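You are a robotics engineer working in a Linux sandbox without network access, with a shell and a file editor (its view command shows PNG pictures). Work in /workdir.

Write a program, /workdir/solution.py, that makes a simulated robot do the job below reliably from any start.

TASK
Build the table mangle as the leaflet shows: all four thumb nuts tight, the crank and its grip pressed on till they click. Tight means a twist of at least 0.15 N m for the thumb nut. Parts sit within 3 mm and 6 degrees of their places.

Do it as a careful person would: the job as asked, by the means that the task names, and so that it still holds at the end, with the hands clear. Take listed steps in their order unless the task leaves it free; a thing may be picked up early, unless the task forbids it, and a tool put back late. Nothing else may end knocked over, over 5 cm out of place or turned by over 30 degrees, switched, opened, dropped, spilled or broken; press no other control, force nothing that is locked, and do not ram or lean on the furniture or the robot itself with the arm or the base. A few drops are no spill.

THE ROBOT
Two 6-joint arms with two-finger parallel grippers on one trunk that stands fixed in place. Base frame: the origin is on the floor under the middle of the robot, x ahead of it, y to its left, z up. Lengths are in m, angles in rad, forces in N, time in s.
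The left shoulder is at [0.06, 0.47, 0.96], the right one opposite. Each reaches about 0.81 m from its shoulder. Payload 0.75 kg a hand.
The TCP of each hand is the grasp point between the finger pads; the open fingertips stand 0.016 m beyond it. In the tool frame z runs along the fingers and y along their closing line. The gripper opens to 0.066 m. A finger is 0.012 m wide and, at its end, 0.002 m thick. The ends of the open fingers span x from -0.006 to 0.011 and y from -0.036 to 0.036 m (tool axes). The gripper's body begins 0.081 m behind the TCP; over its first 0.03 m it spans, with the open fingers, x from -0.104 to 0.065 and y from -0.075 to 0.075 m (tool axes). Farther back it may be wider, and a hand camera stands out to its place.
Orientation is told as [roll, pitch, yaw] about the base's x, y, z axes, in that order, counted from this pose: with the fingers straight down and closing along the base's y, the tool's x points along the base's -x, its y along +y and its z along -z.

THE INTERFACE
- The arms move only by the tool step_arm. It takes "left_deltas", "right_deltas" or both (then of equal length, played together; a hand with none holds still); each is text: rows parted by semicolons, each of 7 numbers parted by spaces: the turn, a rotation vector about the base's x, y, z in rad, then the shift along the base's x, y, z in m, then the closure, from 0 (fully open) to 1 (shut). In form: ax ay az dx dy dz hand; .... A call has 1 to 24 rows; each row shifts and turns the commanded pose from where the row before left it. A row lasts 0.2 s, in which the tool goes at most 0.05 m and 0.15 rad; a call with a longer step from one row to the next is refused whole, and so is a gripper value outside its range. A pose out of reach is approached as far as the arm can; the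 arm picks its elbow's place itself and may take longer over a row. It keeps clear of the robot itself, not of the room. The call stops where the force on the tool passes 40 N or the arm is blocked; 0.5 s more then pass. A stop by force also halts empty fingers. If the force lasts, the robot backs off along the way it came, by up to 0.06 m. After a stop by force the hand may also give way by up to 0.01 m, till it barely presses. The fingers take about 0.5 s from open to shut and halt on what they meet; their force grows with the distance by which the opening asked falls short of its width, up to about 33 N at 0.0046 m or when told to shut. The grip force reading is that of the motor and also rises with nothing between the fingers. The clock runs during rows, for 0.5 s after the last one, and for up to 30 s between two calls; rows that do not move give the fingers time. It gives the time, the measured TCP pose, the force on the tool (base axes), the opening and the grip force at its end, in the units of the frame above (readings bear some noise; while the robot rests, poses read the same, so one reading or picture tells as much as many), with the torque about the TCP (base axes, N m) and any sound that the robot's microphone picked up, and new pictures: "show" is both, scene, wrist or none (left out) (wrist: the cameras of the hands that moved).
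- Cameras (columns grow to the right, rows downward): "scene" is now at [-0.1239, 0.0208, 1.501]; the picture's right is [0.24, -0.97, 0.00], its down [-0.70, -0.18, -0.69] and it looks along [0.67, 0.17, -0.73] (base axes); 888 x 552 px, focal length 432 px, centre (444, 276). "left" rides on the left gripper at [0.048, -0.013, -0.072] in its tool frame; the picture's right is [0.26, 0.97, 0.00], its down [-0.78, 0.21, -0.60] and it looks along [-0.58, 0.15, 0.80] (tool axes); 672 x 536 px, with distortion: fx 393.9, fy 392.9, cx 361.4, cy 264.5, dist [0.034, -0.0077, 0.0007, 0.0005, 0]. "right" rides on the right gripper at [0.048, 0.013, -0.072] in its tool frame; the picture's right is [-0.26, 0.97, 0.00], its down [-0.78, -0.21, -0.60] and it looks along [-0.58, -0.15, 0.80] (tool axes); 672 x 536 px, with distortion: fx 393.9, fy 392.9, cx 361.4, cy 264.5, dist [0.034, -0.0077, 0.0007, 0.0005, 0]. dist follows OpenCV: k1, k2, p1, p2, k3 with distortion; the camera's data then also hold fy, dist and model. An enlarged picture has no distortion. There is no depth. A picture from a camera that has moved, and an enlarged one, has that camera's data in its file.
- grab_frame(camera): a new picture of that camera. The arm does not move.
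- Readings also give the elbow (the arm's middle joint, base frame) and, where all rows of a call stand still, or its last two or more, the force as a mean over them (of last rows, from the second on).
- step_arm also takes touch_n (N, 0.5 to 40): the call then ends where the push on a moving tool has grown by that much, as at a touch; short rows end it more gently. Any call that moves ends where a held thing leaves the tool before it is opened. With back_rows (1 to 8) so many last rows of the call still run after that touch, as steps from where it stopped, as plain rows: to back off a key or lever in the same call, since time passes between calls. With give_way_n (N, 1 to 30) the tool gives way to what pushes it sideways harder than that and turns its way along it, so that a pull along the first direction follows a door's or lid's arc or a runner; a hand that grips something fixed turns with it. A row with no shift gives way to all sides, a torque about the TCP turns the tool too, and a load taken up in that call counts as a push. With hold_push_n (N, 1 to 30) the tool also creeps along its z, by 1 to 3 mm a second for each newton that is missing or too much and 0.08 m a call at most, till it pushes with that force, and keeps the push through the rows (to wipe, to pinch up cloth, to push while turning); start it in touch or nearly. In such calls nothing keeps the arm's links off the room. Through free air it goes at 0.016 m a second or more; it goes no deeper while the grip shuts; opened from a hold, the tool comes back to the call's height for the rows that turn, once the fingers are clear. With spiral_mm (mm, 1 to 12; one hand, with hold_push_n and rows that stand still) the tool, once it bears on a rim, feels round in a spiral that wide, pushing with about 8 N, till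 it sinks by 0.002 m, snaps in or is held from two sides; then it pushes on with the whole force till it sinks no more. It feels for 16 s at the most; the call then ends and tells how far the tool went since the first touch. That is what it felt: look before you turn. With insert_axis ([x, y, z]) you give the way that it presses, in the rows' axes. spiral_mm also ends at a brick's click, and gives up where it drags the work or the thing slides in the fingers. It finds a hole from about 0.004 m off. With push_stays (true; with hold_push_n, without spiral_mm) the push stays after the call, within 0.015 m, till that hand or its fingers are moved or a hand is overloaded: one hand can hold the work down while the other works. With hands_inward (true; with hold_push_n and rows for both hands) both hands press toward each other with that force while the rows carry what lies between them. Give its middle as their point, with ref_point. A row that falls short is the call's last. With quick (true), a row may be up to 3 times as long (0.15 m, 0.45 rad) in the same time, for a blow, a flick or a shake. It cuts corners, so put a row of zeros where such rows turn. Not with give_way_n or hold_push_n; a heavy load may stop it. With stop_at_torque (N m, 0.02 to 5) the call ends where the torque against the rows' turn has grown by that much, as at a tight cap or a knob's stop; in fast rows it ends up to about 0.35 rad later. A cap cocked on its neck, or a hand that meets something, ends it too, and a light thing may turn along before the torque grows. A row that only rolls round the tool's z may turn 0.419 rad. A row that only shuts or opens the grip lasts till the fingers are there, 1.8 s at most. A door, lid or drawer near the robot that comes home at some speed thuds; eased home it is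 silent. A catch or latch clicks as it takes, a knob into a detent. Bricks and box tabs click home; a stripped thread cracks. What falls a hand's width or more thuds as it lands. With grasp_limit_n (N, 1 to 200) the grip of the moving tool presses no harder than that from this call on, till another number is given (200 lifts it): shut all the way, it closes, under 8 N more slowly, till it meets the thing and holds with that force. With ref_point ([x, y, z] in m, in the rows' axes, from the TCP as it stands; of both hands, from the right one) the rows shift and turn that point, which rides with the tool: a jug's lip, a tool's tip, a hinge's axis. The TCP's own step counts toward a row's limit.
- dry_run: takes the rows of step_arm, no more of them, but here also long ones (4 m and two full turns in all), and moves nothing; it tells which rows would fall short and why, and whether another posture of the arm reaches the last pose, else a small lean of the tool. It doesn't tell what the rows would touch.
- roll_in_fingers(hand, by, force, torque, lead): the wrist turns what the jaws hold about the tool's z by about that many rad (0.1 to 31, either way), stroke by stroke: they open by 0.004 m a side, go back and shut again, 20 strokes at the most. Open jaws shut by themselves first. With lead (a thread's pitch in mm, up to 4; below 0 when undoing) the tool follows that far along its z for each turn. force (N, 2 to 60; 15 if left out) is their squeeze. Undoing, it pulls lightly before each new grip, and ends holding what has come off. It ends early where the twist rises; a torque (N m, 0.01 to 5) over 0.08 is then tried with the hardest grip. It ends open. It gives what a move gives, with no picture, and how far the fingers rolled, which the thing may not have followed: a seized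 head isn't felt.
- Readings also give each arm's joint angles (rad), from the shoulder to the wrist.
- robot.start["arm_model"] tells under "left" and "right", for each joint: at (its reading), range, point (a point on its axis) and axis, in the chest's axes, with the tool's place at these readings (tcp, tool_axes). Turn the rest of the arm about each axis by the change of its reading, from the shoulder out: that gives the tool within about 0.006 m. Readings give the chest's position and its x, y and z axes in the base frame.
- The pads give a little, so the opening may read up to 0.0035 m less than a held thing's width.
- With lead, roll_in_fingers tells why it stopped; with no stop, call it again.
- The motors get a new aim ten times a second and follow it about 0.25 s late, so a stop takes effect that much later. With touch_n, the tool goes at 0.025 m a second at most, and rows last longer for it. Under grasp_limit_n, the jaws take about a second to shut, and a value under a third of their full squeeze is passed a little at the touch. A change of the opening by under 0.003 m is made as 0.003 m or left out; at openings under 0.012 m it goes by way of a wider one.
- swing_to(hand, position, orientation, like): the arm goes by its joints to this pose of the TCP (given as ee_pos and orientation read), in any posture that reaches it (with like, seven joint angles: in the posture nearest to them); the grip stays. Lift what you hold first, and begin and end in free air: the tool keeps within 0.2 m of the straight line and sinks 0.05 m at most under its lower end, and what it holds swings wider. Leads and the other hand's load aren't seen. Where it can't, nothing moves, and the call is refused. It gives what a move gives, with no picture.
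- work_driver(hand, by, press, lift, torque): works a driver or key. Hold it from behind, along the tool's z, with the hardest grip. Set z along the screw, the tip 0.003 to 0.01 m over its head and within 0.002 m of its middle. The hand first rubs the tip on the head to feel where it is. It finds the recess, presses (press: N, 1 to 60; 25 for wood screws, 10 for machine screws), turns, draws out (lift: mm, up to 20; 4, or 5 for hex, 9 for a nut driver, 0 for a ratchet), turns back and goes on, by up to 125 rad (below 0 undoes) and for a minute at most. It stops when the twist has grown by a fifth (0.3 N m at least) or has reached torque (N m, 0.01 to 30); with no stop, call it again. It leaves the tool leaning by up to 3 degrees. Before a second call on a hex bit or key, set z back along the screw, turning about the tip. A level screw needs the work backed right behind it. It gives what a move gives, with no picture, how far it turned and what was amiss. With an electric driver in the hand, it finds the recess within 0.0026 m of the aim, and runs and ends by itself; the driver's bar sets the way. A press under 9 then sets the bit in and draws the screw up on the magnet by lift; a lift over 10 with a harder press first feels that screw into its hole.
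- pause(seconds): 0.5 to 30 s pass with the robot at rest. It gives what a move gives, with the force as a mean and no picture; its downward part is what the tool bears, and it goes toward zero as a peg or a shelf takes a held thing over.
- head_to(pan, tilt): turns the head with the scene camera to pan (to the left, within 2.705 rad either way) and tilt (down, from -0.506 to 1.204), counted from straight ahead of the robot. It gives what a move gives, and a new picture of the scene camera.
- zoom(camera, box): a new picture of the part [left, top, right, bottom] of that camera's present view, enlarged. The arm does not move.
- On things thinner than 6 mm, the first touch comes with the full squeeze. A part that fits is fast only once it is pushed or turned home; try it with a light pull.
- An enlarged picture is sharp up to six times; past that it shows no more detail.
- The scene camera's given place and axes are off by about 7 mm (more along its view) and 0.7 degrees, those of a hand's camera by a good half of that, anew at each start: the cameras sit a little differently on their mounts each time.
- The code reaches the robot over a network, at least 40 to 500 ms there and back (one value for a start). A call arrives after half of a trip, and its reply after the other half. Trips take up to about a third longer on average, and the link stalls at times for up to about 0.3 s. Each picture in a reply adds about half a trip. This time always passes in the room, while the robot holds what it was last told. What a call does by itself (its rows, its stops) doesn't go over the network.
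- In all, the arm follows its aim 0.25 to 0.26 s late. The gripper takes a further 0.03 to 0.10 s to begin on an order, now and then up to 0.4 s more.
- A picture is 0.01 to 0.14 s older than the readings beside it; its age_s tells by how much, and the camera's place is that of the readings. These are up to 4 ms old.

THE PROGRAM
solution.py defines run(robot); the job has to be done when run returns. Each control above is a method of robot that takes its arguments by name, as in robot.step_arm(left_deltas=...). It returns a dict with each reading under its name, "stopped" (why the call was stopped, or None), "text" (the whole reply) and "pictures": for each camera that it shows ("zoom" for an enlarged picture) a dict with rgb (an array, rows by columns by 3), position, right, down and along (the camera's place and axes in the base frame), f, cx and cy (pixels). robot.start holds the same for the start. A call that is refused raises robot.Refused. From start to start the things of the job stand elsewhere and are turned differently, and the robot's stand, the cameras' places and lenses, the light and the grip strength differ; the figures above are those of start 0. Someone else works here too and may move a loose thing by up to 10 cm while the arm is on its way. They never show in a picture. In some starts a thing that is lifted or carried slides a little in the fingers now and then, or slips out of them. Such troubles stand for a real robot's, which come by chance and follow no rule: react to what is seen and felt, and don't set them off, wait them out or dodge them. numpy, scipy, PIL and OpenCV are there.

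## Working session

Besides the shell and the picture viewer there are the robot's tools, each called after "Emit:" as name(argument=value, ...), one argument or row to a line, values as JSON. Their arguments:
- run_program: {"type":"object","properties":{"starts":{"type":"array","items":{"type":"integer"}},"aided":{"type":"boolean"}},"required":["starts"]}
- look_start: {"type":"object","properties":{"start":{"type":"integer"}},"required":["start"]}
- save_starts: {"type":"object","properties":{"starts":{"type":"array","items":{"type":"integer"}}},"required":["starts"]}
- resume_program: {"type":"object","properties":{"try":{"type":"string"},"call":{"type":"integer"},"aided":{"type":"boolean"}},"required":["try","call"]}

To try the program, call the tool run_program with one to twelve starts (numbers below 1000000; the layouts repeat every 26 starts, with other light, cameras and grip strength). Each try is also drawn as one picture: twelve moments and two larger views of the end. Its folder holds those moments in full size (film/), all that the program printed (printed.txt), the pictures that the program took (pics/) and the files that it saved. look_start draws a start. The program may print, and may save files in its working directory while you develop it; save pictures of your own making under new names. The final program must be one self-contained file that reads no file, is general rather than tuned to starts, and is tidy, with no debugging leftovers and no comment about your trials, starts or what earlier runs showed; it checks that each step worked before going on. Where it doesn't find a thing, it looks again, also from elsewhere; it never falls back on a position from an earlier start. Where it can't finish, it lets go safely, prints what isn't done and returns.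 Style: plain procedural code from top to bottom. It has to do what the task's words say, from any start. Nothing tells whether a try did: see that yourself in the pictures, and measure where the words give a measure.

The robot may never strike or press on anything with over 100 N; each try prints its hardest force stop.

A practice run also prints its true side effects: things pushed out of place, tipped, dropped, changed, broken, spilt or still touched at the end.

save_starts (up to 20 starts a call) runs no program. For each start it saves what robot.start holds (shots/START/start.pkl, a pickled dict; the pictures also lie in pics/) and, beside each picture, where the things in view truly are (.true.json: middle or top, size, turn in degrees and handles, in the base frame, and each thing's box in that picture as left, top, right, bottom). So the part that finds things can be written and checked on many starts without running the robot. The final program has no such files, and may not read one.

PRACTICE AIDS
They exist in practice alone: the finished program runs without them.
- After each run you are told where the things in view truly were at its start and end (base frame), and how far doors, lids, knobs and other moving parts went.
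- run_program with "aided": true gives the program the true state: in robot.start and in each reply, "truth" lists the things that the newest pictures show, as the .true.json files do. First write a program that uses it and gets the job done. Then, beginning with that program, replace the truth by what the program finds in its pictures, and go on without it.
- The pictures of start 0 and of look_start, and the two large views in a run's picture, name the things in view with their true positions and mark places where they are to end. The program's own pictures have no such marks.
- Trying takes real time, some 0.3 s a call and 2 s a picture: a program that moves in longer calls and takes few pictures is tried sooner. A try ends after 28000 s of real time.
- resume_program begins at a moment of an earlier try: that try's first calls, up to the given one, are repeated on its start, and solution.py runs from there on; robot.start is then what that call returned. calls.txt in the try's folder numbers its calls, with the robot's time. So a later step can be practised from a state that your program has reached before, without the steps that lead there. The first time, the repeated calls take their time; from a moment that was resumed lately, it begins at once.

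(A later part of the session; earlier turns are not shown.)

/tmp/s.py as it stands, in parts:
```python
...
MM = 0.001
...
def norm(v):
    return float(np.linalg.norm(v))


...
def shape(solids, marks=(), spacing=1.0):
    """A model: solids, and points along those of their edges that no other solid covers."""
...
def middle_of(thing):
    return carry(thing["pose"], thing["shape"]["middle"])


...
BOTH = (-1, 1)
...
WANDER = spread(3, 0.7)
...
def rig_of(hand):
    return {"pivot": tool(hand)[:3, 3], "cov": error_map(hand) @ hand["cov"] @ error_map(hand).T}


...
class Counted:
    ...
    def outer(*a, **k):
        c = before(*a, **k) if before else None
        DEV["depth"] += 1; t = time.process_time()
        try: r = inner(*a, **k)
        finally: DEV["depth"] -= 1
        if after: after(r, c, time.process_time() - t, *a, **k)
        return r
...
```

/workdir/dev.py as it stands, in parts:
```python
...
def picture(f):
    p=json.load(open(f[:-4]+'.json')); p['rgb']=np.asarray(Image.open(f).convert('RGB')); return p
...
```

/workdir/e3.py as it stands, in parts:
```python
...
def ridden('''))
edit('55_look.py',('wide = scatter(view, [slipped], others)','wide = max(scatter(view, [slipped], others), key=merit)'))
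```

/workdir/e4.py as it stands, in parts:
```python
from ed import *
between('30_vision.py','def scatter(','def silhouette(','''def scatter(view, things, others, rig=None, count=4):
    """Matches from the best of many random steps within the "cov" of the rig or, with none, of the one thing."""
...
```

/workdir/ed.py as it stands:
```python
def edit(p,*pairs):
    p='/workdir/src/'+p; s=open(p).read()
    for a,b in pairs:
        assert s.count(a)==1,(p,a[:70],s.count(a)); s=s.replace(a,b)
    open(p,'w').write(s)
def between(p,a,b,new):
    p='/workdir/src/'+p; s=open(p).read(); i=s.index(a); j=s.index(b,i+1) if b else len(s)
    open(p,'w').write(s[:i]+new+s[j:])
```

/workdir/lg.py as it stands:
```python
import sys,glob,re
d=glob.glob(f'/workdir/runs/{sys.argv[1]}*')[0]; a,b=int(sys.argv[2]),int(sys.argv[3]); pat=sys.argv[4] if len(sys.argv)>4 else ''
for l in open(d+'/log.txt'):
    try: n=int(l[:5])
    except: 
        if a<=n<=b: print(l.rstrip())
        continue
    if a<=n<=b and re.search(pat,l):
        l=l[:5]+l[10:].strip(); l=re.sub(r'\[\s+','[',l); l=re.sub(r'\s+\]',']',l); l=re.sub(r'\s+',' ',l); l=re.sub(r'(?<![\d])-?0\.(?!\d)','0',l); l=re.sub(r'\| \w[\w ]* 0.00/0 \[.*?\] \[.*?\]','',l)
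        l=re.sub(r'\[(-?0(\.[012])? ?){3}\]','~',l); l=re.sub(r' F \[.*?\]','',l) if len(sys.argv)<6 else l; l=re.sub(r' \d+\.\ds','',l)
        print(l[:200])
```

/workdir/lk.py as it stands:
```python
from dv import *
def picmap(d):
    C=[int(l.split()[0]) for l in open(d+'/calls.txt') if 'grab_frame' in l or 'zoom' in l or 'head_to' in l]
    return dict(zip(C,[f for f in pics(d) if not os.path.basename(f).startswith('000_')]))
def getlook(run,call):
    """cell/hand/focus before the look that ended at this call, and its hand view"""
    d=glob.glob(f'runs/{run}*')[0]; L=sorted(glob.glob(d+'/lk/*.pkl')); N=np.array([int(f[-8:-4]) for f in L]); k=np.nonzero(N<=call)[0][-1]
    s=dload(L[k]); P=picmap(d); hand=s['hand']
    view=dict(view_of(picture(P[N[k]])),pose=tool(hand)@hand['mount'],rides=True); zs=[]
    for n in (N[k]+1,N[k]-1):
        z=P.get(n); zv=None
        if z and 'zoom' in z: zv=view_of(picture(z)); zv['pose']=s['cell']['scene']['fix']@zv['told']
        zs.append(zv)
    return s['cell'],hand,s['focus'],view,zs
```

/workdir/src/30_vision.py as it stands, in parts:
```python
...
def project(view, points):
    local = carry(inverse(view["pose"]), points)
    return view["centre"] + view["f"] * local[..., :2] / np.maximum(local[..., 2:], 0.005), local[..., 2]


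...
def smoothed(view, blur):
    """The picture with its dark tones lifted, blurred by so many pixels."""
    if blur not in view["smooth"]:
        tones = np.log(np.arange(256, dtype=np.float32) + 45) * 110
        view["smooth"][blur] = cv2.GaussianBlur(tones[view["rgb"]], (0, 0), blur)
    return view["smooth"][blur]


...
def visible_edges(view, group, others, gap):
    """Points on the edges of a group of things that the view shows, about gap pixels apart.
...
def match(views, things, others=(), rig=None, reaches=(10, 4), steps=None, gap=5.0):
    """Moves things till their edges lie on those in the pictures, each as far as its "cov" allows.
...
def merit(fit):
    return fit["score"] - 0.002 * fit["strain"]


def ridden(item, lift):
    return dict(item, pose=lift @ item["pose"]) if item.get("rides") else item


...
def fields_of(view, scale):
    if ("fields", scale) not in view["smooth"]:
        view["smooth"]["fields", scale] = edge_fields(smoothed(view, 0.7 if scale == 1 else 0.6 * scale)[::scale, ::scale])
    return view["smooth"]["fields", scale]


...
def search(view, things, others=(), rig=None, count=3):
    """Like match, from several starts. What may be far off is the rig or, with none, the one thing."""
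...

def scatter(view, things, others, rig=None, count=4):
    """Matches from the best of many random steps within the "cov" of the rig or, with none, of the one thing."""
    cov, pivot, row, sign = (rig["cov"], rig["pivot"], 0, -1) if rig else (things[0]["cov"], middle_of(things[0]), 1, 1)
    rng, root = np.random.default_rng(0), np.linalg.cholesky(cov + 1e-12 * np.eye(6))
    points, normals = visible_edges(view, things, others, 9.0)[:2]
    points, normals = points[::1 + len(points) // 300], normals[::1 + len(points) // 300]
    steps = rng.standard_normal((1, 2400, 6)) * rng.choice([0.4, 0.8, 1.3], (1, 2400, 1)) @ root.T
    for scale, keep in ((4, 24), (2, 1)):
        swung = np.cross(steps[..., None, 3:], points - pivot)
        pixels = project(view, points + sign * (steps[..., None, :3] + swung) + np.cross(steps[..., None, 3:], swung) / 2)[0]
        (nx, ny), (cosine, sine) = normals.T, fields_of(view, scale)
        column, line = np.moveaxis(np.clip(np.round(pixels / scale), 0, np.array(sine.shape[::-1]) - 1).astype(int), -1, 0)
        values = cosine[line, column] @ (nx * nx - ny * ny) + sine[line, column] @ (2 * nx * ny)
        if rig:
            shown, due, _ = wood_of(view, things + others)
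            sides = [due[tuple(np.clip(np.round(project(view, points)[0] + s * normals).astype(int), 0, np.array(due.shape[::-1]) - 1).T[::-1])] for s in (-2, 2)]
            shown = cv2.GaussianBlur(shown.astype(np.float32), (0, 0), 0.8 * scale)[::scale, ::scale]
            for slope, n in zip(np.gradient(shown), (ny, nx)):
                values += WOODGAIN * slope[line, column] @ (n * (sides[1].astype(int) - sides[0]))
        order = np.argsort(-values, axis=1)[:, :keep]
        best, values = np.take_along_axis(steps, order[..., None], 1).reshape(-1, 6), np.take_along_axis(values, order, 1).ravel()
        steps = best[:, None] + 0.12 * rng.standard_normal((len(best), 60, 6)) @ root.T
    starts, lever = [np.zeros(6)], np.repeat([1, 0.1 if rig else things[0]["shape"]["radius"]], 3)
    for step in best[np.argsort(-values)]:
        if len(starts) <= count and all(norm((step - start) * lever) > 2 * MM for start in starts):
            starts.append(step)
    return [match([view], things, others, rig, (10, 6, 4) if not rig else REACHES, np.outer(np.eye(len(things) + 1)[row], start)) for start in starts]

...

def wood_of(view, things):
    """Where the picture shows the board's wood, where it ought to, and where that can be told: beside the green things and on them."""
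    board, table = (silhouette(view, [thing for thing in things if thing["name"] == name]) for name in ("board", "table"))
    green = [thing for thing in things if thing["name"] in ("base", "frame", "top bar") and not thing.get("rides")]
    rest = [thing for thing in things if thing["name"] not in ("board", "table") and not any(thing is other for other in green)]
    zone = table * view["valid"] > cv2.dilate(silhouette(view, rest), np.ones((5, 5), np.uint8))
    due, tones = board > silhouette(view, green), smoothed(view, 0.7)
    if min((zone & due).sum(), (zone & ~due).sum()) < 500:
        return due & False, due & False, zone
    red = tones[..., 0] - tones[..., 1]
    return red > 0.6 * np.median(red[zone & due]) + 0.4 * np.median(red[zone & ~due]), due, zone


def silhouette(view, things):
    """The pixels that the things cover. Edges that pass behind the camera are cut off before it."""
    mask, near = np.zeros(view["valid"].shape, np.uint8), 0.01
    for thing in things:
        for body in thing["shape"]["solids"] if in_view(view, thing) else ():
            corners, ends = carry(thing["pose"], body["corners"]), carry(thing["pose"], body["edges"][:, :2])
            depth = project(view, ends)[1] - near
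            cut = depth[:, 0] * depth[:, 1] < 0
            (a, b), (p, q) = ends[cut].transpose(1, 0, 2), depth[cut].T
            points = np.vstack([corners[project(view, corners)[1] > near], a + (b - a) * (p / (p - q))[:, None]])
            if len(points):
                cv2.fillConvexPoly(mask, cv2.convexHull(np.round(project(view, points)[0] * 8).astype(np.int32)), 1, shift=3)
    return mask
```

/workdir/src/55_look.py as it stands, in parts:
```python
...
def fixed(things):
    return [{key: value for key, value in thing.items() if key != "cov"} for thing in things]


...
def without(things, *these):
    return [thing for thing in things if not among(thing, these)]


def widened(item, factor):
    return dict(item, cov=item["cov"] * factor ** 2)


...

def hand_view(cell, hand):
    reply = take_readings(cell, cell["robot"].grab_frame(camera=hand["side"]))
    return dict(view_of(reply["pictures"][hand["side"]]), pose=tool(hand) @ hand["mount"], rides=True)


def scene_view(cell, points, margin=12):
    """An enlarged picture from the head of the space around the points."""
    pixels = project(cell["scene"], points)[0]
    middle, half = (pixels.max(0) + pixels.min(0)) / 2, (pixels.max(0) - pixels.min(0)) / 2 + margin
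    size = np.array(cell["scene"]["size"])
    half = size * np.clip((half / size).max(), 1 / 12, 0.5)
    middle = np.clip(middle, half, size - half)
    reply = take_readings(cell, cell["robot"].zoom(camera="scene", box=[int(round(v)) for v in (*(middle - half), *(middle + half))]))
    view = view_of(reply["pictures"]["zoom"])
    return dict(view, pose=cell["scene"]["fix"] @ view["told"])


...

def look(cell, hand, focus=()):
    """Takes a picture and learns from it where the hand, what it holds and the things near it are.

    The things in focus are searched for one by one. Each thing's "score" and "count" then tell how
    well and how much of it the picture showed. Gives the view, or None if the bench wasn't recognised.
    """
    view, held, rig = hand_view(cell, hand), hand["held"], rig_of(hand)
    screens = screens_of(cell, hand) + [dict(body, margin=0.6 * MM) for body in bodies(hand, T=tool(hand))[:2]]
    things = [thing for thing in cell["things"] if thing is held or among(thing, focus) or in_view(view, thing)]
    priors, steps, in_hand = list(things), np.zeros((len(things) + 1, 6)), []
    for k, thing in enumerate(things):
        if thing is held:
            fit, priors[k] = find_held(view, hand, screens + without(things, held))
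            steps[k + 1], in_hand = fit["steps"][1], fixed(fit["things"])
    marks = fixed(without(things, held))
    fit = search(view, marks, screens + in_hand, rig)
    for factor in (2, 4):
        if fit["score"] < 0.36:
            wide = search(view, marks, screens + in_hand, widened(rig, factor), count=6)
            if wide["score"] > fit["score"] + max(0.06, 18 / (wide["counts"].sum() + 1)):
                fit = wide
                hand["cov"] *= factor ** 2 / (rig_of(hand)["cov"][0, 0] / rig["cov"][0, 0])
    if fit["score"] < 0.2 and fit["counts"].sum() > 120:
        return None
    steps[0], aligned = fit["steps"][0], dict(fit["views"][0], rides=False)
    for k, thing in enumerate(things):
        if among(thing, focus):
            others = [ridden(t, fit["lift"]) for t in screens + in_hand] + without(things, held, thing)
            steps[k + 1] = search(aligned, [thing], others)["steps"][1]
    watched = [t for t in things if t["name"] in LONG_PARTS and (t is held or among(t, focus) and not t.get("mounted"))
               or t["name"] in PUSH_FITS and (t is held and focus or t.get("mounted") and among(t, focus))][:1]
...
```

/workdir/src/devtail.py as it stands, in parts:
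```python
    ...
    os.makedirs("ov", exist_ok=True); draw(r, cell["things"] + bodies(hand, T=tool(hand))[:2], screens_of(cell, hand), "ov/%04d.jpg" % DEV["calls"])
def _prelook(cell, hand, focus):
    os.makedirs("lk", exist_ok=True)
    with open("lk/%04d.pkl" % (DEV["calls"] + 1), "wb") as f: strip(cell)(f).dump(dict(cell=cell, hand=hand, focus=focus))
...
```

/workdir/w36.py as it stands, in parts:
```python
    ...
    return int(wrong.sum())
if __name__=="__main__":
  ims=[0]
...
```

```bash
cd /workdir && export G=8; (python w38.py 031_start174 0 9999 0;python w38.py 030_start137 0 9999 0) > /tmp/a.txt & (sleep 3; G=8 python w38.py 031_start181 0 9999 0; G=8 python w38.py 031_start156 0 2000 0) > /tmp/b.txt; wait; cat /tmp/a.txt /tmp/b.txt
```

```text
34 r None sd 1.2 0.58/190 s7307 -> 0.57/203 s7331 dv 0.088 [-3.7  0.5  1.2]
82 r drip pan sd 0.4 0.54/352 s0 -> 0.57/363 s0 dv 0.035 [ 0.1 -1.6  0.5]
110 l frame sd 3.3 0.67/156 s771 -> 0.69/158 s779 dv 0.019 [ 0.5 -0.5 -1.2]
127 l frame sd 1.1 0.70/186 s8 -> 0.70/191 s11 dv 0.000 [-1.1 -0.3  1. ]
263 l drive roller sd 1.4 0.61/283 s0 -> 0.62/316 s0 dv 0.007 [-0.2 -0.4 -1.4]
662 l None sd 2.4 0.61/557 s537 -> 0.60/559 s395 dv 0.006 [-0.8  1.8  1.9]
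1165 r grip sd 1.1 0.46/327 s8 -> 0.49/326 s9 dv 0.036 [-0.9 -1.2  0.5]
1175 r grip sd 1.5 0.47/312 s0 -> 0.52/309 s0 dv 0.043 [ 1.1  1.5 -0.5]
1181 r grip sd 0.8 0.48/314 s0 -> 0.53/309 s0 dv 0.049 [ 1.   1.3 -0.5]
1188 r grip sd 0.7 0.49/322 s0 -> 0.51/314 s0 dv 0.027 [ 0.9  1.1 -0.5]
1200 r grip sd 1.2 0.39/309 s0 -> 0.44/310 s0 dv 0.052 [-1.  -1.5  0.4]
1203 r grip sd 1.1 0.41/314 s0 -> 0.45/312 s0 dv 0.035 [-1.  -1.2  0.6]
1213 r grip sd 1.0 0.41/275 s12 -> 0.42/276 s3 dv 0.017 [-1.1 -0.9  0.7]
1232 r grip sd 0.8 0.39/264 s2 -> 0.44/266 s0 dv 0.053 [ 0.8  1.2 -0.6]
1253 r grip sd 0.8 0.39/269 s0 -> 0.40/275 s2 dv 0.006 [-1.3 -0.7  0.4]
1311 r grip sd 0.9 0.48/261 s3 -> 0.51/260 s2 dv 0.029 [-0.1 -1.7  0.1]
1352 r grip sd 1.0 0.52/307 s23 -> 0.53/320 s5 dv 0.016 [ 2.2  4.5 -2.7]
1369 r grip sd 1.0 0.50/281 s0 -> 0.51/286 s3 dv 0.004 [-1.1 -3.7  1.5]
1374 r grip sd 0.8 0.51/296 s0 -> 0.52/294 s0 dv 0.012 [-0.   1.5 -0. ]
1377 r grip sd 0.6 0.47/300 s1 -> 0.49/298 s0 dv 0.023 [ 0.1  1.8 -0.3]
1400 r grip sd 0.6 0.48/308 s0 -> 0.52/310 s1 dv 0.040 [-0.8 -4.3  1.2]
1408 r grip sd 1.0 0.46/338 s17 -> 0.47/335 s21 dv 0.012 [-0.1  1.8  0.2]
1462 r None sd 1.1 0.47/653 s397 -> 0.49/654 s89 dv 0.056 [ 0.4  1.4 -0.9]
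1465 r None sd 0.9 0.42/584 s673 -> 0.45/591 s277 dv 0.084 [ 0.5  1.9 -0.8]
031_start174 328 t 0.71 [ 61.8 339.3] 
10 r None sd 11.7 0.56/1150 s837 -> 0.64/1101 s107 dv 0.145 [-0.5  3.7  1.1]
27 l None sd 3.8 0.39/511 s5 -> 0.49/542 s62 dv 0.094 [0.6 6.9 0.5]
31 l None sd 1.2 0.48/372 s0 -> 0.55/364 s0 dv 0.076 [1.1 1.7 0.6]
39 l None sd 1.3 0.51/307 s0 -> 0.54/303 s0 dv 0.036 [2.1 3.9 1.1]
46 l drip pan sd 1.3 0.65/180 s0 -> 0.68/181 s0 dv 0.028 [1.1 0.8 0.1]
66 l drip pan sd 0.5 0.55/333 s6 -> 0.60/337 s0 dv 0.049 [-0.2  2.  -1.3]
70 l drip pan sd 0.6 0.49/303 s65 -> 0.57/293 s0 dv 0.094 [-0.5 -0.8 -1.6]
77 l drip pan sd 0.6 0.50/309 s64 -> 0.58/290 s0 dv 0.097 [-0.5  0.4 -1.7]
80 l drip pan sd 0.4 0.53/305 s47 -> 0.63/291 s0 dv 0.105 [-0.4  2.5 -1.9]
114 l frame sd 0.8 0.67/290 s0 -> 0.68/272 s4 dv 0.013 [-0.4 -0.4  1.9]
147 l frame sd 2.5 0.54/606 s95 -> 0.61/601 s0 dv 0.093 [-2.6  0.4  0.4]
166 l None sd 1.4 0.53/967 s328 -> 0.60/970 s1 dv 0.103 [-2.6 -0.   0.3]
267 l None sd 3.1 0.40/930 s867 -> 0.64/921 s223 dv 0.306 [-1.4 -1.  -0.9]
294 l drive roller sd 0.8 0.59/460 s1 -> 0.60/457 s10 dv 0.014 [-0.3  0.7 -2.1]
297 l drive roller sd 0.4 0.59/442 s0 -> 0.61/439 s0 dv 0.025 [-0.1  0.4 -1.9]
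301 l drive roller sd 0.7 0.59/438 s2 -> 0.61/443 s5 dv 0.024 [-0.1  0.1 -2. ]
612 l top bar sd 1.3 0.63/423 s0 -> 0.63/423 s1 dv 0.001 [-0.7  1.5  0.9]
615 l top bar sd 0.7 0.62/455 s0 -> 0.64/461 s0 dv 0.020 [-1.4  3.   3.9]
618 l top bar sd 0.5 0.62/457 s0 -> 0.63/457 s0 dv 0.012 [-1.3  2.2  1.3]
649 r None sd 1.1 0.38/435 s0 -> 0.46/427 s0 dv 0.073 [-1.8 -0.7  0.6]
659 r crank sd 0.9 0.50/325 s0 -> 0.53/338 s0 dv 0.030 [-0.6 -1.2  1.1]
723 r None sd 3.2 0.39/298 s2305 -> 0.50/306 s0 dv 0.692 [ 1.2 -0.9  0.7]
726 r None sd 1.2 0.47/384 s3148 -> 0.53/383 s0 dv 0.703 [-1.1 -3.4 -1.8]
728 r None sd 0.5 0.47/352 s2189 -> 0.58/347 s109 dv 0.565 [ 0.1 -1.7  0. ]
730 r None sd 0.9 0.48/370 s2107 -> 0.57/373 s7 dv 0.528 [ 0.2 -2.2  0.3]
734 r grip sd 1.3 0.40/78 s0 -> 0.64/77 s0 dv 0.251 [-1.6 -0.1 -1.4]
774 r None sd 3.1 0.59/299 s0 -> 0.65/303 s1 dv 0.071 [ 0.7  1.1 -0.2]
030_start137 199 t 0.61 [ 62.  265.3] 
10 r None sd 11.7 0.58/1078 s68 -> 0.68/1071 s27 dv 0.100 [ 1.8 -4.3  0.4]
12 r None sd 4.2 0.63/698 s399 -> 0.69/695 s371 dv 0.066 [ 1.2  0.5 -2. ]
59 l drip pan sd 0.7 0.51/274 s51 -> 0.57/258 s12 dv 0.068 [-0.7 -0.6 -1.8]
68 l drip pan sd 0.5 0.53/251 s177 -> 0.59/239 s18 dv 0.101 [-1.  -1.  -2.3]
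71 l drip pan sd 0.5 0.53/259 s80 -> 0.59/243 s20 dv 0.067 [-1.   0.3 -2.3]
89 l drip pan sd 0.6 0.56/260 s370 -> 0.56/251 s336 dv 0.005 [-0.5 -1.7 -0.8]
92 l drip pan sd 0.6 0.52/246 s923 -> 0.54/248 s894 dv 0.030 [-0.7 -2.3 -1.3]
99 l drip pan sd 0.7 0.56/256 s963 -> 0.54/251 s870 dv 0.006 [-0.5 -1.6 -0.9]
887 r thumb nut sd 1.3 0.64/133 s259 -> 0.65/133 s209 dv 0.031 [ 0.1 -0.5  1.2]
1004 l None sd 3.1 0.17/93 s0 -> 0.23/142 s0 dv 0.061 [ 4.7 21.3  0.6]
1017 r None sd 2.7 0.56/652 s188 -> 0.57/644 s196 dv 0.016 [ 0.2 -0.9  1.8]
1179 r grip sd 1.4 0.72/86 s0 -> 0.72/85 s0 dv 0.006 [-1.   0.5  0.8]
1184 r grip sd 1.3 0.61/303 s0 -> 0.63/307 s0 dv 0.034 [-0.3 -1.5  0. ]
1227 r grip sd 1.5 0.41/350 s72 -> 0.45/341 s88 dv 0.044 [ 1.5  1.4 -1.1]
1231 r grip sd 1.2 0.49/318 s49 -> 0.56/320 s0 dv 0.097 [1.9 1.4 0.1]
1235 r grip sd 1.0 0.39/345 s6 -> 0.43/351 s58 dv 0.031 [-3.6 -4.8  3.5]
1251 r grip sd 0.8 0.52/301 s0 -> 0.53/303 s7 dv 0.013 [-0.6 -1.3  0.3]
1256 r grip sd 1.3 0.53/293 s0 -> 0.55/292 s10 dv 0.016 [-0.9 -1.6  0.5]
1277 r grip sd 0.9 0.52/300 s2 -> 0.54/297 s22 dv 0.016 [-0.8 -1.5  0.4]
1282 r grip sd 1.3 0.54/310 s4 -> 0.54/310 s12 dv 0.001 [-0.9 -1.7  0.6]
1354 r None sd 3.0 0.51/162 s84 -> 0.59/178 s19 dv 0.121 [-1.   5.8  0.4]
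1357 r None sd 1.6 0.54/136 s114 -> 0.68/138 s109 dv 0.143 [-0.6  4.4 -0.2]
1360 r None sd 1.3 0.58/134 s139 -> 0.66/137 s130 dv 0.087 [-0.5  1.3 -0.1]
1363 r None sd 1.1 0.64/135 s149 -> 0.66/138 s126 dv 0.027 [-0.9 -1.   0.1]
031_start181 326 t 0.63 [ 63.2 134.8] 
51 r drip pan sd 2.4 0.73/138 s0 -> 0.74/138 s0 dv 0.008 [-0.  -1.2  0.7]
79 l None sd 1.0 0.60/351 s0 -> 0.62/353 s0 dv 0.023 [0.  2.4 0.9]
91 l drip pan sd 2.8 0.41/382 s193 -> 0.54/385 s29 dv 0.164 [-0.5  0.5 -1.4]
97 l drip pan sd 0.6 0.50/285 s23 -> 0.54/282 s16 dv 0.046 [-0.5 -1.  -1.7]
102 l drip pan sd 0.8 0.50/287 s137 -> 0.54/285 s121 dv 0.044 [-0.3 -0.9 -1.3]
110 l drip pan sd 0.6 0.53/247 s32 -> 0.55/244 s54 dv 0.017 [0.2 2.7 0.5]
117 l drip pan sd 0.7 0.53/219 s16 -> 0.59/215 s16 dv 0.072 [0.4 1.2 0.8]
131 l drip pan sd 0.8 0.49/241 s156 -> 0.52/225 s201 dv 0.016 [0.1 1.6 0.3]
141 l None sd 1.3 0.53/626 s61 -> 0.55/628 s40 dv 0.020 [ 0.1 -1.9 -0.8]
160 l None sd 0.8 0.51/631 s26 -> 0.51/617 s23 dv 0.006 [-0.3 -1.8 -0.5]
173 l drip pan sd 0.8 0.52/329 s6 -> 0.54/334 s7 dv 0.018 [-0.1 -0.8 -1.1]
176 l drip pan sd 0.7 0.51/294 s40 -> 0.54/299 s20 dv 0.036 [-0.5 -0.4 -1.7]
180 l drip pan sd 0.5 0.52/299 s140 -> 0.56/296 s124 dv 0.046 [-0.3  0.4 -1.4]
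184 l drip pan sd 0.6 0.50/269 s114 -> 0.51/273 s113 dv 0.009 [0.  1.4 0.2]
189 l drip pan sd 0.6 0.51/261 s256 -> 0.53/261 s253 dv 0.018 [ 0.3 -1.2  0.9]
193 l drip pan sd 0.6 0.50/247 s159 -> 0.52/250 s159 dv 0.014 [0.1 1.2 0.4]
207 l drip pan sd 0.5 0.52/244 s152 -> 0.49/253 s4 dv 0.017 [-0.5 -1.3 -1. ]
213 l None sd 1.3 0.51/666 s192 -> 0.55/662 s43 dv 0.064 [ 0.1 -2.7 -1.5]
240 l frame sd 3.2 0.45/361 s163 -> 0.57/381 s0 dv 0.163 [-3.1 -0.5  5.2]
242 l frame sd 1.3 0.51/348 s89 -> 0.60/357 s0 dv 0.108 [-2.3 -0.6  3.8]
244 l frame sd 1.0 0.52/329 s90 -> 0.60/325 s0 dv 0.101 [-2.5 -0.6  3.1]
247 l frame sd 0.9 0.50/329 s119 -> 0.57/317 s0 dv 0.094 [-1.8 -0.1  2.9]
250 l frame sd 0.9 0.52/317 s153 -> 0.59/312 s0 dv 0.103 [-2.5 -0.3  2.9]
254 l frame sd 0.9 0.53/306 s156 -> 0.59/311 s0 dv 0.095 [-2.9 -0.3  3. ]
256 l frame sd 0.7 0.52/321 s158 -> 0.60/315 s0 dv 0.118 [-3.1 -0.2  3. ]
262 l frame sd 0.7 0.53/316 s157 -> 0.59/305 s0 dv 0.098 [-2.2 -0.1  3. ]
265 l frame sd 0.6 0.51/319 s147 -> 0.59/318 s0 dv 0.107 [-1.6  0.2  2.7]
270 l frame sd 0.9 0.51/329 s138 -> 0.58/310 s0 dv 0.104 [-2.1 -0.   2.9]
273 l frame sd 0.8 0.51/331 s137 -> 0.59/327 s0 dv 0.103 [-2.9 -0.5  2.7]
299 l frame sd 1.3 0.64/192 s0 -> 0.65/195 s0 dv 0.016 [ 0.3 -1.6  0.5]
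301 l frame sd 2.5 0.56/444 s0 -> 0.65/446 s0 dv 0.088 [-0.7  1.3  2.5]
303 l frame sd 1.2 0.60/449 s1 -> 0.65/439 s1 dv 0.053 [0.3 1.  2.3]
326 l None sd 3.0 0.38/1633 s439 -> 0.46/1655 s43 dv 0.119 [-4.6 -1.4 -0.3]
329 l None sd 1.1 0.38/1409 s443 -> 0.50/1418 s770 dv 0.095 [-3.1 -1.1 -0.2]
336 l None sd 1.1 0.38/924 s685 -> 0.40/970 s148 dv 0.069 [-3.3  1.2  0. ]
341 l None sd 1.5 0.43/1580 s1548 -> 0.47/1587 s525 dv 0.108 [-2.9  1.6  0.6]
373 l None sd 3.0 0.41/1641 s231 -> 0.52/1650 s352 dv 0.118 [-1.9 -4.1 -1.2]
376 l None sd 1.2 0.40/1423 s41 -> 0.41/1428 s141 dv 0.007 [-0.4 -1.8 -0.3]
383 l lower bearing sd 1.3 0.46/1191 s503 -> 0.51/1187 s571 dv 0.048 [-1.5 -2.  -0.9]
386 l lower bearing sd 3.2 0.31/178 s0 -> 0.55/163 s0 dv 0.244 [-3.8 -1.4  5. ]
388 l lower bearing sd 1.9 0.52/214 s0 -> 0.60/216 s0 dv 0.090 [-1.6 -0.2  0.7]
401 l lower bearing sd 1.7 0.53/626 s6 -> 0.55/637 s1 dv 0.032 [-3.9 -0.1  1. ]
406 l None sd 1.8 0.52/625 s11 -> 0.54/613 s7 dv 0.016 [-0.3 -1.2 -0.9]
410 l None sd 3.1 0.39/1438 s2562 -> 0.55/1386 s21 dv 0.336 [-0.5  2.7  1.2]
432 l lower bearing sd 2.9 0.52/473 s209 -> 0.60/470 s209 dv 0.089 [0.6 0.1 1.4]
476 l drive roller sd 1.2 0.61/539 s531 -> 0.61/535 s519 dv 0.010 [ 0.1 -1.3 -0. ]
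503 l drive roller sd 0.8 0.50/343 s544 -> 0.52/341 s342 dv 0.058 [0.2 0.6 3.9]
508 l drive roller sd 0.8 0.49/340 s637 -> 0.49/340 s428 dv 0.049 [0.2 0.8 3.4]
511 l drive roller sd 0.5 0.50/340 s575 -> 0.49/343 s416 dv 0.025 [0.2 0.9 4.3]
518 l drive roller sd 0.8 0.48/339 s559 -> 0.51/338 s344 dv 0.072 [0.3 0.7 4. ]
523 l drive roller sd 0.8 0.51/329 s879 -> 0.53/326 s872 dv 0.018 [-0.1 -0.4 -2.2]
647 l upper bearing sd 3.1 0.57/618 s0 -> 0.57/618 s2 dv 0.008 [-0.9  0.1  1. ]
682 l None sd 0.9 0.68/226 s1377 -> 0.65/231 s32 dv 0.382 [-1.5 -0.3  1. ]
712 l None sd 3.0 0.34/583 s787 -> 0.54/598 s7 dv 0.320 [-6.3 -4.7  0.8]
861 l top bar sd 1.6 0.52/480 s175 -> 0.54/485 s164 dv 0.019 [ 1.4 -0.4  0.9]
866 l top bar sd 3.3 0.59/550 s5 -> 0.62/552 s9 dv 0.052 [-0.2  1.4 -0.8]
899 l None sd 3.2 0.53/651 s2866 -> 0.50/649 s713 dv 0.285 [-2.7 -0.1  0.3]
912 l thumb nut sd 2.8 0.48/166 s0 -> 0.54/168 s0 dv 0.062 [-0.3  1.6  1. ]
919 l thumb nut sd 0.7 0.46/312 s0 -> 0.51/304 s0 dv 0.047 [ 1.9 -0.6 -0.6]
1363 l thumb nut sd 0.5 0.50/276 s0 -> 0.51/274 s0 dv 0.003 [ 1.5  0.3 -2.4]
1366 l thumb nut sd 0.8 0.51/266 s0 -> 0.51/259 s0 dv 0.009 [ 1.2  0.1 -2.5]
1663 l None sd 3.1 0.48/373 s636 -> 0.60/375 s27 dv 0.245 [-0.2  0.1 -2.8]
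1678 l thumb nut sd 1.2 0.61/137 s0 -> 0.62/137 s0 dv 0.010 [-0.1  0.8  1.1]
1899 l None sd 3.1 0.56/547 s0 -> 0.59/539 s0 dv 0.040 [-0.1  3.1  0.3]
031_start156 361 t 0.67 [ 57.8 121.7] 
```

```bash
cd /workdir && cat > e5.py <<'E'
from ed import *
between('30_vision.py','def scatter(','def silhouette(','''def wood_of(view, things):
    """Where the picture shows the board's wood, where it ought to, and where that can be told: on the table and on the green things."""
    board, table = (silhouette(view, [thing for thing in things if thing["name"] == name]) for name in ("board", "table"))
    green = [thing for thing in things if thing["name"] in ("base", "frame", "top bar") and not thing.get("rides")]
    rest = [thing for thing in without(things, *green) if thing["name"] not in ("board", "table")]
    zone = table * view["valid"] > cv2.dilate(silhouette(view, rest), np.ones((5, 5), np.uint8))
    due, tones = board > silhouette(view, green), smoothed(view, 0.7)
    if min((zone & due).sum(), (zone & ~due).sum()) < 500:
        return due, due, zone & False
    red = tones[..., 0] - tones[..., 1]
    return red > 0.6 * np.median(red[zone & due]) + 0.4 * np.median(red[zone & ~due]), due, zone


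def sampled(image, pixels):
    column, row = np.moveaxis(np.clip(np.round(pixels), 0, np.array(image.shape[1::-1]) - 1).astype(int), -1, 0)
    return image[row, column]


def scatter(view, things, others, rig=None, count=4):
    """Matches from the best of many random steps within the "cov" of the rig or, with none, of the one thing. The wood's border guides a rig too."""
    cov, pivot, row, sign = (rig["cov"], rig["pivot"], 0, -1) if rig else (things[0]["cov"], middle_of(things[0]), 1, 1)
    rng, root = np.random.default_rng(0), np.linalg.cholesky(cov + 1e-12 * np.eye(6))
    points, normals = visible_edges(view, things, others, 9.0)[:2]
    points, normals = points[::1 + len(points) // 300], normals[::1 + len(points) // 300]
    (nx, ny), (shown, due, zone) = normals.T, wood_of(view, things + others)
    to_wood = 8.0 * zone.any() * sum(side * sampled(due, project(view, points)[0] + 2 * side * normals) for side in BOTH)
    weights = np.column_stack([nx * nx - ny * ny, 2 * nx * ny, ny * to_wood, nx * to_wood]).ravel()
    steps = rng.standard_normal((1, 2400, 6)) * rng.choice([0.4, 0.8, 1.3], (1, 2400, 1)) @ root.T
    for scale, keep in ((4, 24), (2, 1)):
        fields = np.dstack([*fields_of(view, scale), *np.gradient(cv2.GaussianBlur(shown.astype(np.float32), (0, 0), 0.8 * scale)[::scale, ::scale])])
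        swung = np.cross(steps[..., None, 3:], points - pivot)
        pixels = project(view, points + sign * (steps[..., None, :3] + swung) + np.cross(steps[..., None, 3:], swung) / 2)[0]
        values = sampled(fields, pixels / scale).reshape(*steps.shape[:2], -1) @ weights
        order = np.argsort(-values, axis=1)[:, :keep]
        best, values = np.take_along_axis(steps, order[..., None], 1).reshape(-1, 6), np.take_along_axis(values, order, 1).ravel()
        steps = best[:, None] + 0.12 * rng.standard_normal((len(best), 60, 6)) @ root.T
    starts, lever = [np.zeros(6)], np.repeat([1, 0.1 if rig else things[0]["shape"]["radius"]], 3)
    for step in best[np.argsort(-values)]:
        if len(starts) <= count and all(norm((step - start) * lever) > 2 * MM for start in starts):
            starts.append(step)
    return [match([view], things, others, rig, (7, 4) if rig else (10, 6, 4), np.outer(np.eye(len(things) + 1)[row], start)) for start in starts]


''')
edit('55_look.py',('''def look(cell, hand, focus=()):''','''def checked_merit(fit, screens):
    """A fit's merit, less what it gets wrong of the wood's border."""
    shown, due, zone = wood_of(fit["views"][0], fit["things"] + [ridden(thing, fit["lift"]) for thing in screens])
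    return merit(fit) - 0.1 * cv2.erode((zone & (shown != due)).astype(np.uint8), np.ones((3, 3), np.uint8)).sum() / (fit["counts"].sum() + 100)


def find_hand(view, hand, marks, screens):
    """The fit of the bench in a hand's picture. Parallel edges can mislead, so a wider search may overrule it."""
    rig = rig_of(hand)
    fit = search(view, marks, screens, rig)
    rivals = scatter(view, marks, screens, dict(rig, cov=rig["cov"] + 4 * WANDER), 6)
    least = max(map(merit, [fit] + rivals)) - 0.07
    value, rival = max(((checked_merit(rival, screens), rival) for rival in [fit] + rivals if merit(rival) > least), key=lambda pair: pair[0])
    if value > checked_merit(fit, screens) + max(0.055, 12 / (rival["counts"].sum() + 1)):
        fit = rival
        hand["cov"][12:, 12:] += 4 * WANDER
    for factor in (2, 4):
        if fit["score"] < 0.36:
            wide = search(view, marks, screens, widened(rig, factor), count=6)
            if wide["score"] > fit["score"] + max(0.06, 18 / (wide["counts"].sum() + 1)):
                fit = wide
                hand["cov"][12:, 12:] += rig["cov"] * factor ** 2
    return fit


def look(cell, hand, focus=()):'''),
('''    marks = fixed(without(things, held))
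    fit = search(view, marks, screens + in_hand, rig)
    for factor in (2, 4):
        if fit["score"] < 0.36:
            wide = search(view, marks, screens + in_hand, widened(rig, factor), count=6)
            if wide["score"] > fit["score"] + max(0.06, 18 / (wide["counts"].sum() + 1)):
                fit = wide
                hand["cov"] *= factor ** 2 / (rig_of(hand)["cov"][0, 0] / rig["cov"][0, 0])
''','''    fit = find_hand(view, hand, fixed(without(things, held)), screens + in_hand)
'''),
('view, held, rig = hand_view(cell, hand), hand["held"], rig_of(hand)','view, held = hand_view(cell, hand), hand["held"]'))
E
python e5.py; cat > w39.py <<'E'
from lk import *
import sys
def replay(run,call):
    cell,hand,focus,view,zs=getlook(run,call)
    V['hand_view']=lambda c,h: view; V['scene_view']=lambda *a: zs[0]; V['dlog']=lambda *a: print(call,*a); V['_prelook']=lambda *a: None; V['draw']=lambda *a: None
    return cell,hand,focus,V['look'](cell,hand,focus)
if __name__=="__main__":
  for c in sys.argv[2:]: replay(sys.argv[1],int(c))
E
python w39.py 031_start170 110 114 133; python w39.py 031_start156 240 250 386 712 10; python w39.py 031_start181 1004 1314 1354; rm -rf ov lk log.txt
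```

```text
110 look l 0.6s [ 0.7  7.1 -2. ] [ 1.9  2.  -1. ] | held 0.60/504 [-0.1 -0.   0.1] [ 0.  0. -0.] | base 0.55/407 [-0.1 -0.  -0. ] [-0.  0.  0.]
114 look l 0.7s [ 4.1  2.8 -7. ] [0.8 0.1 0.4] | held 0.63/504 [0.1 0.1 0. ] [-0.2  0.1 -0. ] | base 0.53/343 [ 0.  -0.1  0. ] [-0.  0.  0.]
133 look l 0.7s [ 3.9  2.6 -7.5] [ 0.8 -0.1  0.4] | held 0.62/506 [ 0.  -0.  -0.4] [ 0.   0.2 -0.1] | base 0.54/357 [-0. -0.  0.] [-0.  0.  0.]
240 look l 0.7s [-3.3 -5.2  6.2] [-0.5 -1.8 -0.3] | held 0.53/381 [0.  0.  0.1] [-0.1  0.   0. ] | base 0.57/129 [-0.  -0.1  0. ] [ 0. -0. -0.]
250 look l 0.7s [-2.6 -1.3  2.6] [ 0.3 -0.1  0.2] | held 0.58/371 [0.1 0.2 0.3] [-0.2  0.2  0.1] | base 0.51/93 [ 0. -0.  0.] [-0.  0.  0.]
386 look l 0.5s [ 1.7 -5.2 10. ] [-0.5 -0.4  0.1] | held 0.54/185 [0.1 0.  0.1] [-0.1  0.4 -0. ] | frame 0.57/164 [-0.  0. -0.] [-0.  0. -0.]
712 look l 0.8s [-11.1  -8.4   0.3] [-0.6  0.4 -1. ]  | buffer 0.78/95 [ 0.2 -0.2 -0. ] [ 0.  -0.1  0.6]
10 look r 1.0s [-1.5 -4.   5.2] [1.2 1.9 2. ] 
1004 look l 0.4s [ 3.9 -3.5  3.7] [-0.2 -0.3 -0.1]  | crank 0.32/93 [-2.3  2.3 -2.5] [ 0.3 -2.3 -1.1]
1314 look r 1.2s [ 3.9 -3.  -0.1] [-0.1 -1.3 -1.9] | held 0.46/128 [-0.2  0.   0.1] [-0.1 -0.1  0. ] | crank 0.60/270 [-0.5 -0.4 -0.3] [0.2 0.3 0. ]
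1354 look r 1.4s [-5.4  6.4  4.7] [2.2 0.2 0.6]  | grip 0.56/102 [-1.7 -1.   0.6] [-0.1  0.   0.2]
```

```bash
cd /workdir && python lg.py 031_start174 1120 1265 "" F | cut -c1-190
```

```text
1120 swing 4.0 -> 0.2 0.64 hub [0.6 -111.9 76.6] base [0.3 -0.2 0] ~
1120 seated True [0.6 -111.9 76.6] ~ seat [0.5 -113.9 76.3] ~
1120 fit_part = True
1120 === STEP 17 ('grip', 0) real 2988 cpu 211
1120 HANG_CRANK
1120 hang_crank = True
1120 plan grip [-64.5 -289.2 10.4] [-0.2 -0.1 -48.5] right cost 0.6 n1 w22 z@pick [1. 1. -10.] z@stop [7. 2. -7.] goal
1120 PICK
1120 REACH_FOR
1121 fingers 66.0 -> 66.1 0.0
1122 move r 12 by [-74.6 -68.4 -46.4] miss [0.7 0.6 -0.4] F [0.8, 0.9, -3.0]
1122 CONFIRM
1123 look r [0.1 1.6 -0.8] [0.4 0.2 -0.1] | grip 0.72/116 [0.1 0.9 0] ~
1123 confirm = True
1124 fingers 36.0 -> 36.1 0.1
1125 move r 5 by [3.6 1.2 -27.1] miss [-1.1 -1. -0.5] F [-0.9, -3.4, -1.5]
1126 look r [-0.4 0.2 -0.2] ~ | grip 0.68/148 ~ ~
1127 settle [1.6 0.9 0.4 0 0 0] -> 0.4 in 1
1128 move r 3 by [2.3 1.5 -15.7] miss [0.8 -0.2 -0.3] F [-6.5, -6.4, -2.2]
1129 look r [0 0.3 -0.1] ~ | grip 0.66/171 ~ ~
1131 settle [-0.9 -0.1 0.4 0.1 0.1 0.1] -> 0.8 in 2
1131 reach_for = True
1132 fingers 0.0 -> 18.8 30.3
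1133 move r 8 by [0 0 45.] miss [-1.1 0 0.9] F [-2.4, -2.5, -3.4]
1134 look r [0.1 0 0.3] ~ | held 0.40/130 [-0.2 0.6 0.8] [0.3 -0.4 -0.4]
1134 pick = True
1134 plan grip [-66.3 -286.6 56.1] [-0.5 -0.3 -47.9] right cost 0.6 n1 w22 z@pick [1. 1. -10.] z@stop [7. 2. -7.] goal
1134 FIT_PART
1134 INSERT
1135 move r 15 by [73.3 97.1 -34.3] miss [0.5 0.8 -2.2] F [-0.8, -1.5, -2.7]
1137 look r [-2.1 -1.3 -0.8] [0 0.7 0.1] | held 0.43/142 ~ [0 0.4 0] | crank 0.61/192 [0.2 0.3 0.1] [-0.2 -0.4 0.1]
1137 OFFER
1138 move r 3 by [2.2 14.1 3.1] miss [-0.7 0 0.6] F [1.5, 2.1, -2.5]
1140 look r [-0.1 0.2 0.4] ~ | held 0.47/142 [0.1 0 -0.3] ~ | crank 0.61/169 ~ ~
1140 LINE_UP
1140 line_up = True
1141 move r 2 by [0.9 9. -1.3] miss ~ F [-1.0, -3.1, -2.2]
1143 look r ~ ~ | held 0.61/146 [0.4 -0.5 -0.7] ~ | crank 0.64/146 ~ ~
1143 LINE_UP
1148 settle [-0.1 0.1 -0.9 0.1 0 0.3] -> 0.7 in 5
1150 look r [-0.3 0.3 0.1] ~ | held 0.63/147 ~ ~ | crank 0.66/130 ~ ~
1155 settle [0.4 -0.5 -0.6 -0.1 -0.4 -0.1] -> 1.2 in 5
1157 look r [0.1 0 0.3] ~ | held 0.66/148 ~ ~ | crank 0.63/143 ~ ~
1157 line_up = True
1157 offer = True
1157 SLIDE_IN
1158 move r 6 by [0.4 14.2 0.1] miss [3.9 -9.5 -2.4] F [-0.4, -5.9, 0.6] C
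1161 look r [-0.3 -0.3 0] ~ | held 0.65/148 [0.2 0 -0.3] [-0.2 -1.7 0.3] | crank 0.68/144 [1.9 -0.1 0.3] [-0.1 -4.1 0]
1162 move r 21 by [0.1 2.6 2.4] miss [0.2 -1.8 -0.3] F [-0.1, 0.4, -0.8] C
1162 rub [0.3 -23.8 -0.4]
1163 move r 5 by [-0.2 10.3 0.3] miss [3.2 -8.6 -2.6] F [-2.5, -8.2, -0.3] C
1166 look r [-0.4 -0.2 0.1] ~ | held 0.64/133 [0.2 0 -0.3] [0.1 -10. 1.] | crank 0.69/133 [0.6 0.1 0.2] [-0.1 -1.3 0.2]
1167 move r 2 by [0 -3. 0] miss [-0.4 0.5 -0.2] F [0.3, 1.5, -2.6] C
1169 look r [-0.1 -0.5 -0.2] ~ | held 0.63/133 ~ ~ | crank 0.64/138 ~ ~
1169 LINE_UP
1174 settle [0.1 0.3 -0.2 -3.7 -0.1 -2.6] -> 1.5 in 5
1176 look r ~ ~ | held 0.65/133 ~ ~ | crank 0.65/152 ~ ~
1180 settle [-0.1 0.3 -0.7 -0.9 0.4 -0.8] -> 1.3 in 4
1182 look r [0 -0.1 0.3] ~ | held 0.65/133 ~ ~ | crank 0.65/148 ~ ~
1187 settle [0.2 0.5 -0.5 -0.8 0.4 -0.7] -> 1.3 in 5
1189 look r ~ ~ | held 0.64/133 ~ ~ | crank 0.65/140 ~ ~
1189 line_up = True
1190 move r 7 by [0.2 16. 1.] miss [4.2 -12.2 -4.] F [-0.8, -6.1, 0.5] C
1193 look r [0.1 0.4 -0.2] ~ | held 0.68/133 ~ [0.1 -1.1 -0.1] | crank 0.71/131 [1.7 -0.2 0.1] [-0.3 -3.5 0]
1194 move r 21 by [-1.4 2.4 4.7] miss [1.2 -2.5 -1.4] F [0.2, 1.3, -2.1] C
1194 rub [1. -24.3 -1.8]
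1195 move r 6 by [-1.2 12.9 1.3] miss [4.6 -11.9 -1.4] F [0.3, -4.3, 2.3] C
1198 look r [-1.6 0.3 -0.4] [0.3 -0.8 0.7] | held 0.65/129 [0.2 0 -0.3] [0 -3.2 0.1] | crank 0.64/113 [1.8 0 -0.1] [-0.4 -3.6 0]
1198 slide_to 14.3 False [-0.9 -23.5 -1.2]
1198 slide_in = False
1199 move r 3 by [0 -12.8 0.2] miss [-0.9 -1.6 -2.6] F [-2.0, -2.7, -3.2]
1201 look r [0.5 -1.5 -0.3] [0.3 0 -0.1] | held 0.67/128 ~ ~ | crank 0.57/151 [0.1 0.2 0.5] [0.5 -1.1 0.2]
1201 OFFER
1202 move r 2 by [1.5 3.7 4.8] miss [0 -0.7 -0.5] F [-1.8, -5.7, -1.1]
1204 look r [-0.4 -0.2 0.1] ~ | held 0.65/127 ~ ~ | crank 0.50/159 ~ ~
1204 LINE_UP
1204 line_up = True
1205 move r 2 by [0.5 9.9 0.1] miss [1. 0.6 0.4] F [6.3, 8.5, -3.9]
1207 look r [0.6 0.1 0.1] ~ | held 0.65/128 ~ ~ | crank 0.51/127 [0.2 0 -0.3] ~
1207 LINE_UP
1208 settle [-1.7 -0.3 -0.9 -0.2 0.1 0.2] -> 0.4 in 1
1210 look r [0.1 0.2 -0.4] ~ | held 0.65/127 ~ ~ | crank 0.55/122 ~ ~
1210 line_up = True
1210 offer = True
1210 SLIDE_IN
1211 move r 5 by [-0.5 12.3 0.3] miss [2.3 -9.4 0.3] F [0.8, 0.9, 1.0] C
1214 look r [0.3 0.4 -0.2] ~ | held 0.65/125 ~ [0 -1. 0] | crank 0.56/117 [1.5 0.4 0.3] [0.2 -3.2 -0.3]
1215 move r 21 by [0.2 2.4 0] miss [-1.4 -0.1 0.7] F [0.0, -1.1, -1.8] C
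1215 rub [-1.6 -21.9 0.4]
1216 move r 4 by [1.3 8.6 -0.8] miss [-2.1 -4.2 0.3] F [-10.5, -15.0, 2.1] C
1219 look r ~ ~ | held 0.64/124 ~ ~ | crank 0.59/108 [-0.5 0.1 -0.2] [0.2 1.5 0]
1219 slide_to 14.3 True [-0.9 -18.3 0.6]
1220 STOPPED step_arm stopped in row 5 (right hand): the force on the tool passed its limit at 40 N (the readings are from after the stop); the commanded pose is now the measured one
1221 move r 7 by [0.9 17.1 -1.1] miss [-2.3 -17.2 1.3] F [2.7, 9.5, 2.4] C
1224 look r ~ ~ | held 0.64/124 ~ ~ | crank 0.59/105 [-0.2 0.3 -0.1] [0.2 0.8 0.2]
1225 move r 21 by [1.8 1.9 -1.6] miss [2.6 -0.2 2.9] F [-3.9, -7.3, -5.9] C
1225 rub [2.2 -16.7 2.7]
1226 STOPPED step_arm stopped in row 5 (right hand): the force on the tool passed its limit at 40 N (the readings are from after the stop); the commanded pose is now the measured one
1227 move r 4 by [-2.7 8.7 -3.] miss [1.9 -9. 3.2] F [-3.9, -3.2, 1.0] C
1230 look r ~ ~ | held 0.64/124 ~ ~ | crank 0.59/123 [1.4 0.5 0.4] [0.2 -4.2 0.3]
1231 move r 2 by [0 -3. 0] miss [1.5 2. 1.7] F [6.9, 11.1, -9.5] C
1233 look r [0.3 0.7 0] ~ | held 0.66/124 ~ ~ | crank 0.31/136 ~ ~
1233 LINE_UP
1238 settle [0.1 -0.8 -3.4 -0.3 -0.6 0.6] -> 1.1 in 5
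1240 look r ~ ~ | held 0.60/125 ~ ~ | crank 0.45/120 ~ ~
1245 settle [0.9 -0.1 -0.8 -0.1 -0.8 -0.2] -> 1.7 in 5
1247 look r [-0.5 0.5 -0.2] ~ | held 0.66/124 ~ ~ | crank 0.38/131 [-0.1 -0.5 0] ~
1252 settle [-0.3 -0.1 -1. -0.4 -0.7 -0.4] -> 1.9 in 5
1254 look r ~ ~ | held 0.67/124 ~ ~ | crank 0.34/136 ~ ~
1254 line_up = True
1255 move r 7 by [-1.4 15.2 -1.2] miss [2.7 -10.1 2.1] F [-7.2, -10.5, 5.3] C
1258 look r [0 -0.1 -0.3] ~ | held 0.66/124 ~ ~ | crank 0.57/135 [1.7 1. 0.8] [0.3 -4.7 0.2]
1259 move r 21 by [1.4 2.2 -0.7] miss [0.1 -1.3 0.9] F [1.9, 4.7, -1.1] C
1259 rub [0.9 -16.4 0.9]
1260 STOPPED step_arm stopped in row 5 (right hand): the force on the tool passed its limit at 40 N (the readings are from after the stop); the commanded pose is now the measured one
1261 move r 5 by [-0.3 11.8 -0.8] miss [-1. -12.3 0.9] F [-3.4, -2.6, 3.0] C
1264 look r [0.4 0 -0.2] ~ | held 0.66/124 ~ ~ | crank 0.58/137 [0.3 0.3 0.1] [0.1 -0.9 0.2]
1264 slide_to 1.0 False [-0.1 -17.6 0.7]
1264 slide_in = False
1265 move r 4 by [0.4 -18.7 -0.2] miss [1.2 6.7 10.1] F [1.5, 5.1, -4.0]
```

```bash
cd /workdir && cat ov.py; S=.62 python ov.py 031_start174 1129 1134 1157 1161 1189 1193 1210 1219 1224
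```

```text
from dev import *
d=glob.glob(f'runs/{sys.argv[1]}*')[0]; ims=[]; lab=[]; S=float(os.environ.get('S',1))
F=sorted(glob.glob(d+'/ov/*.jpg')); N=np.array([int(f[-8:-4]) for f in F])
for a in sys.argv[2:]:
    k=np.abs(N-int(a)).argmin(); im=Image.open(F[k]); im=im.point(lambda v:255*(v/255)**.8); ims.append(im.resize((int(im.width*S),int(im.height*S)),Image.LANCZOS)); lab.append(N[k])
sheet(ims,cols=min(len(ims),2 if S>.8 else 3 if S>.55 else 4),labels=lab)
```

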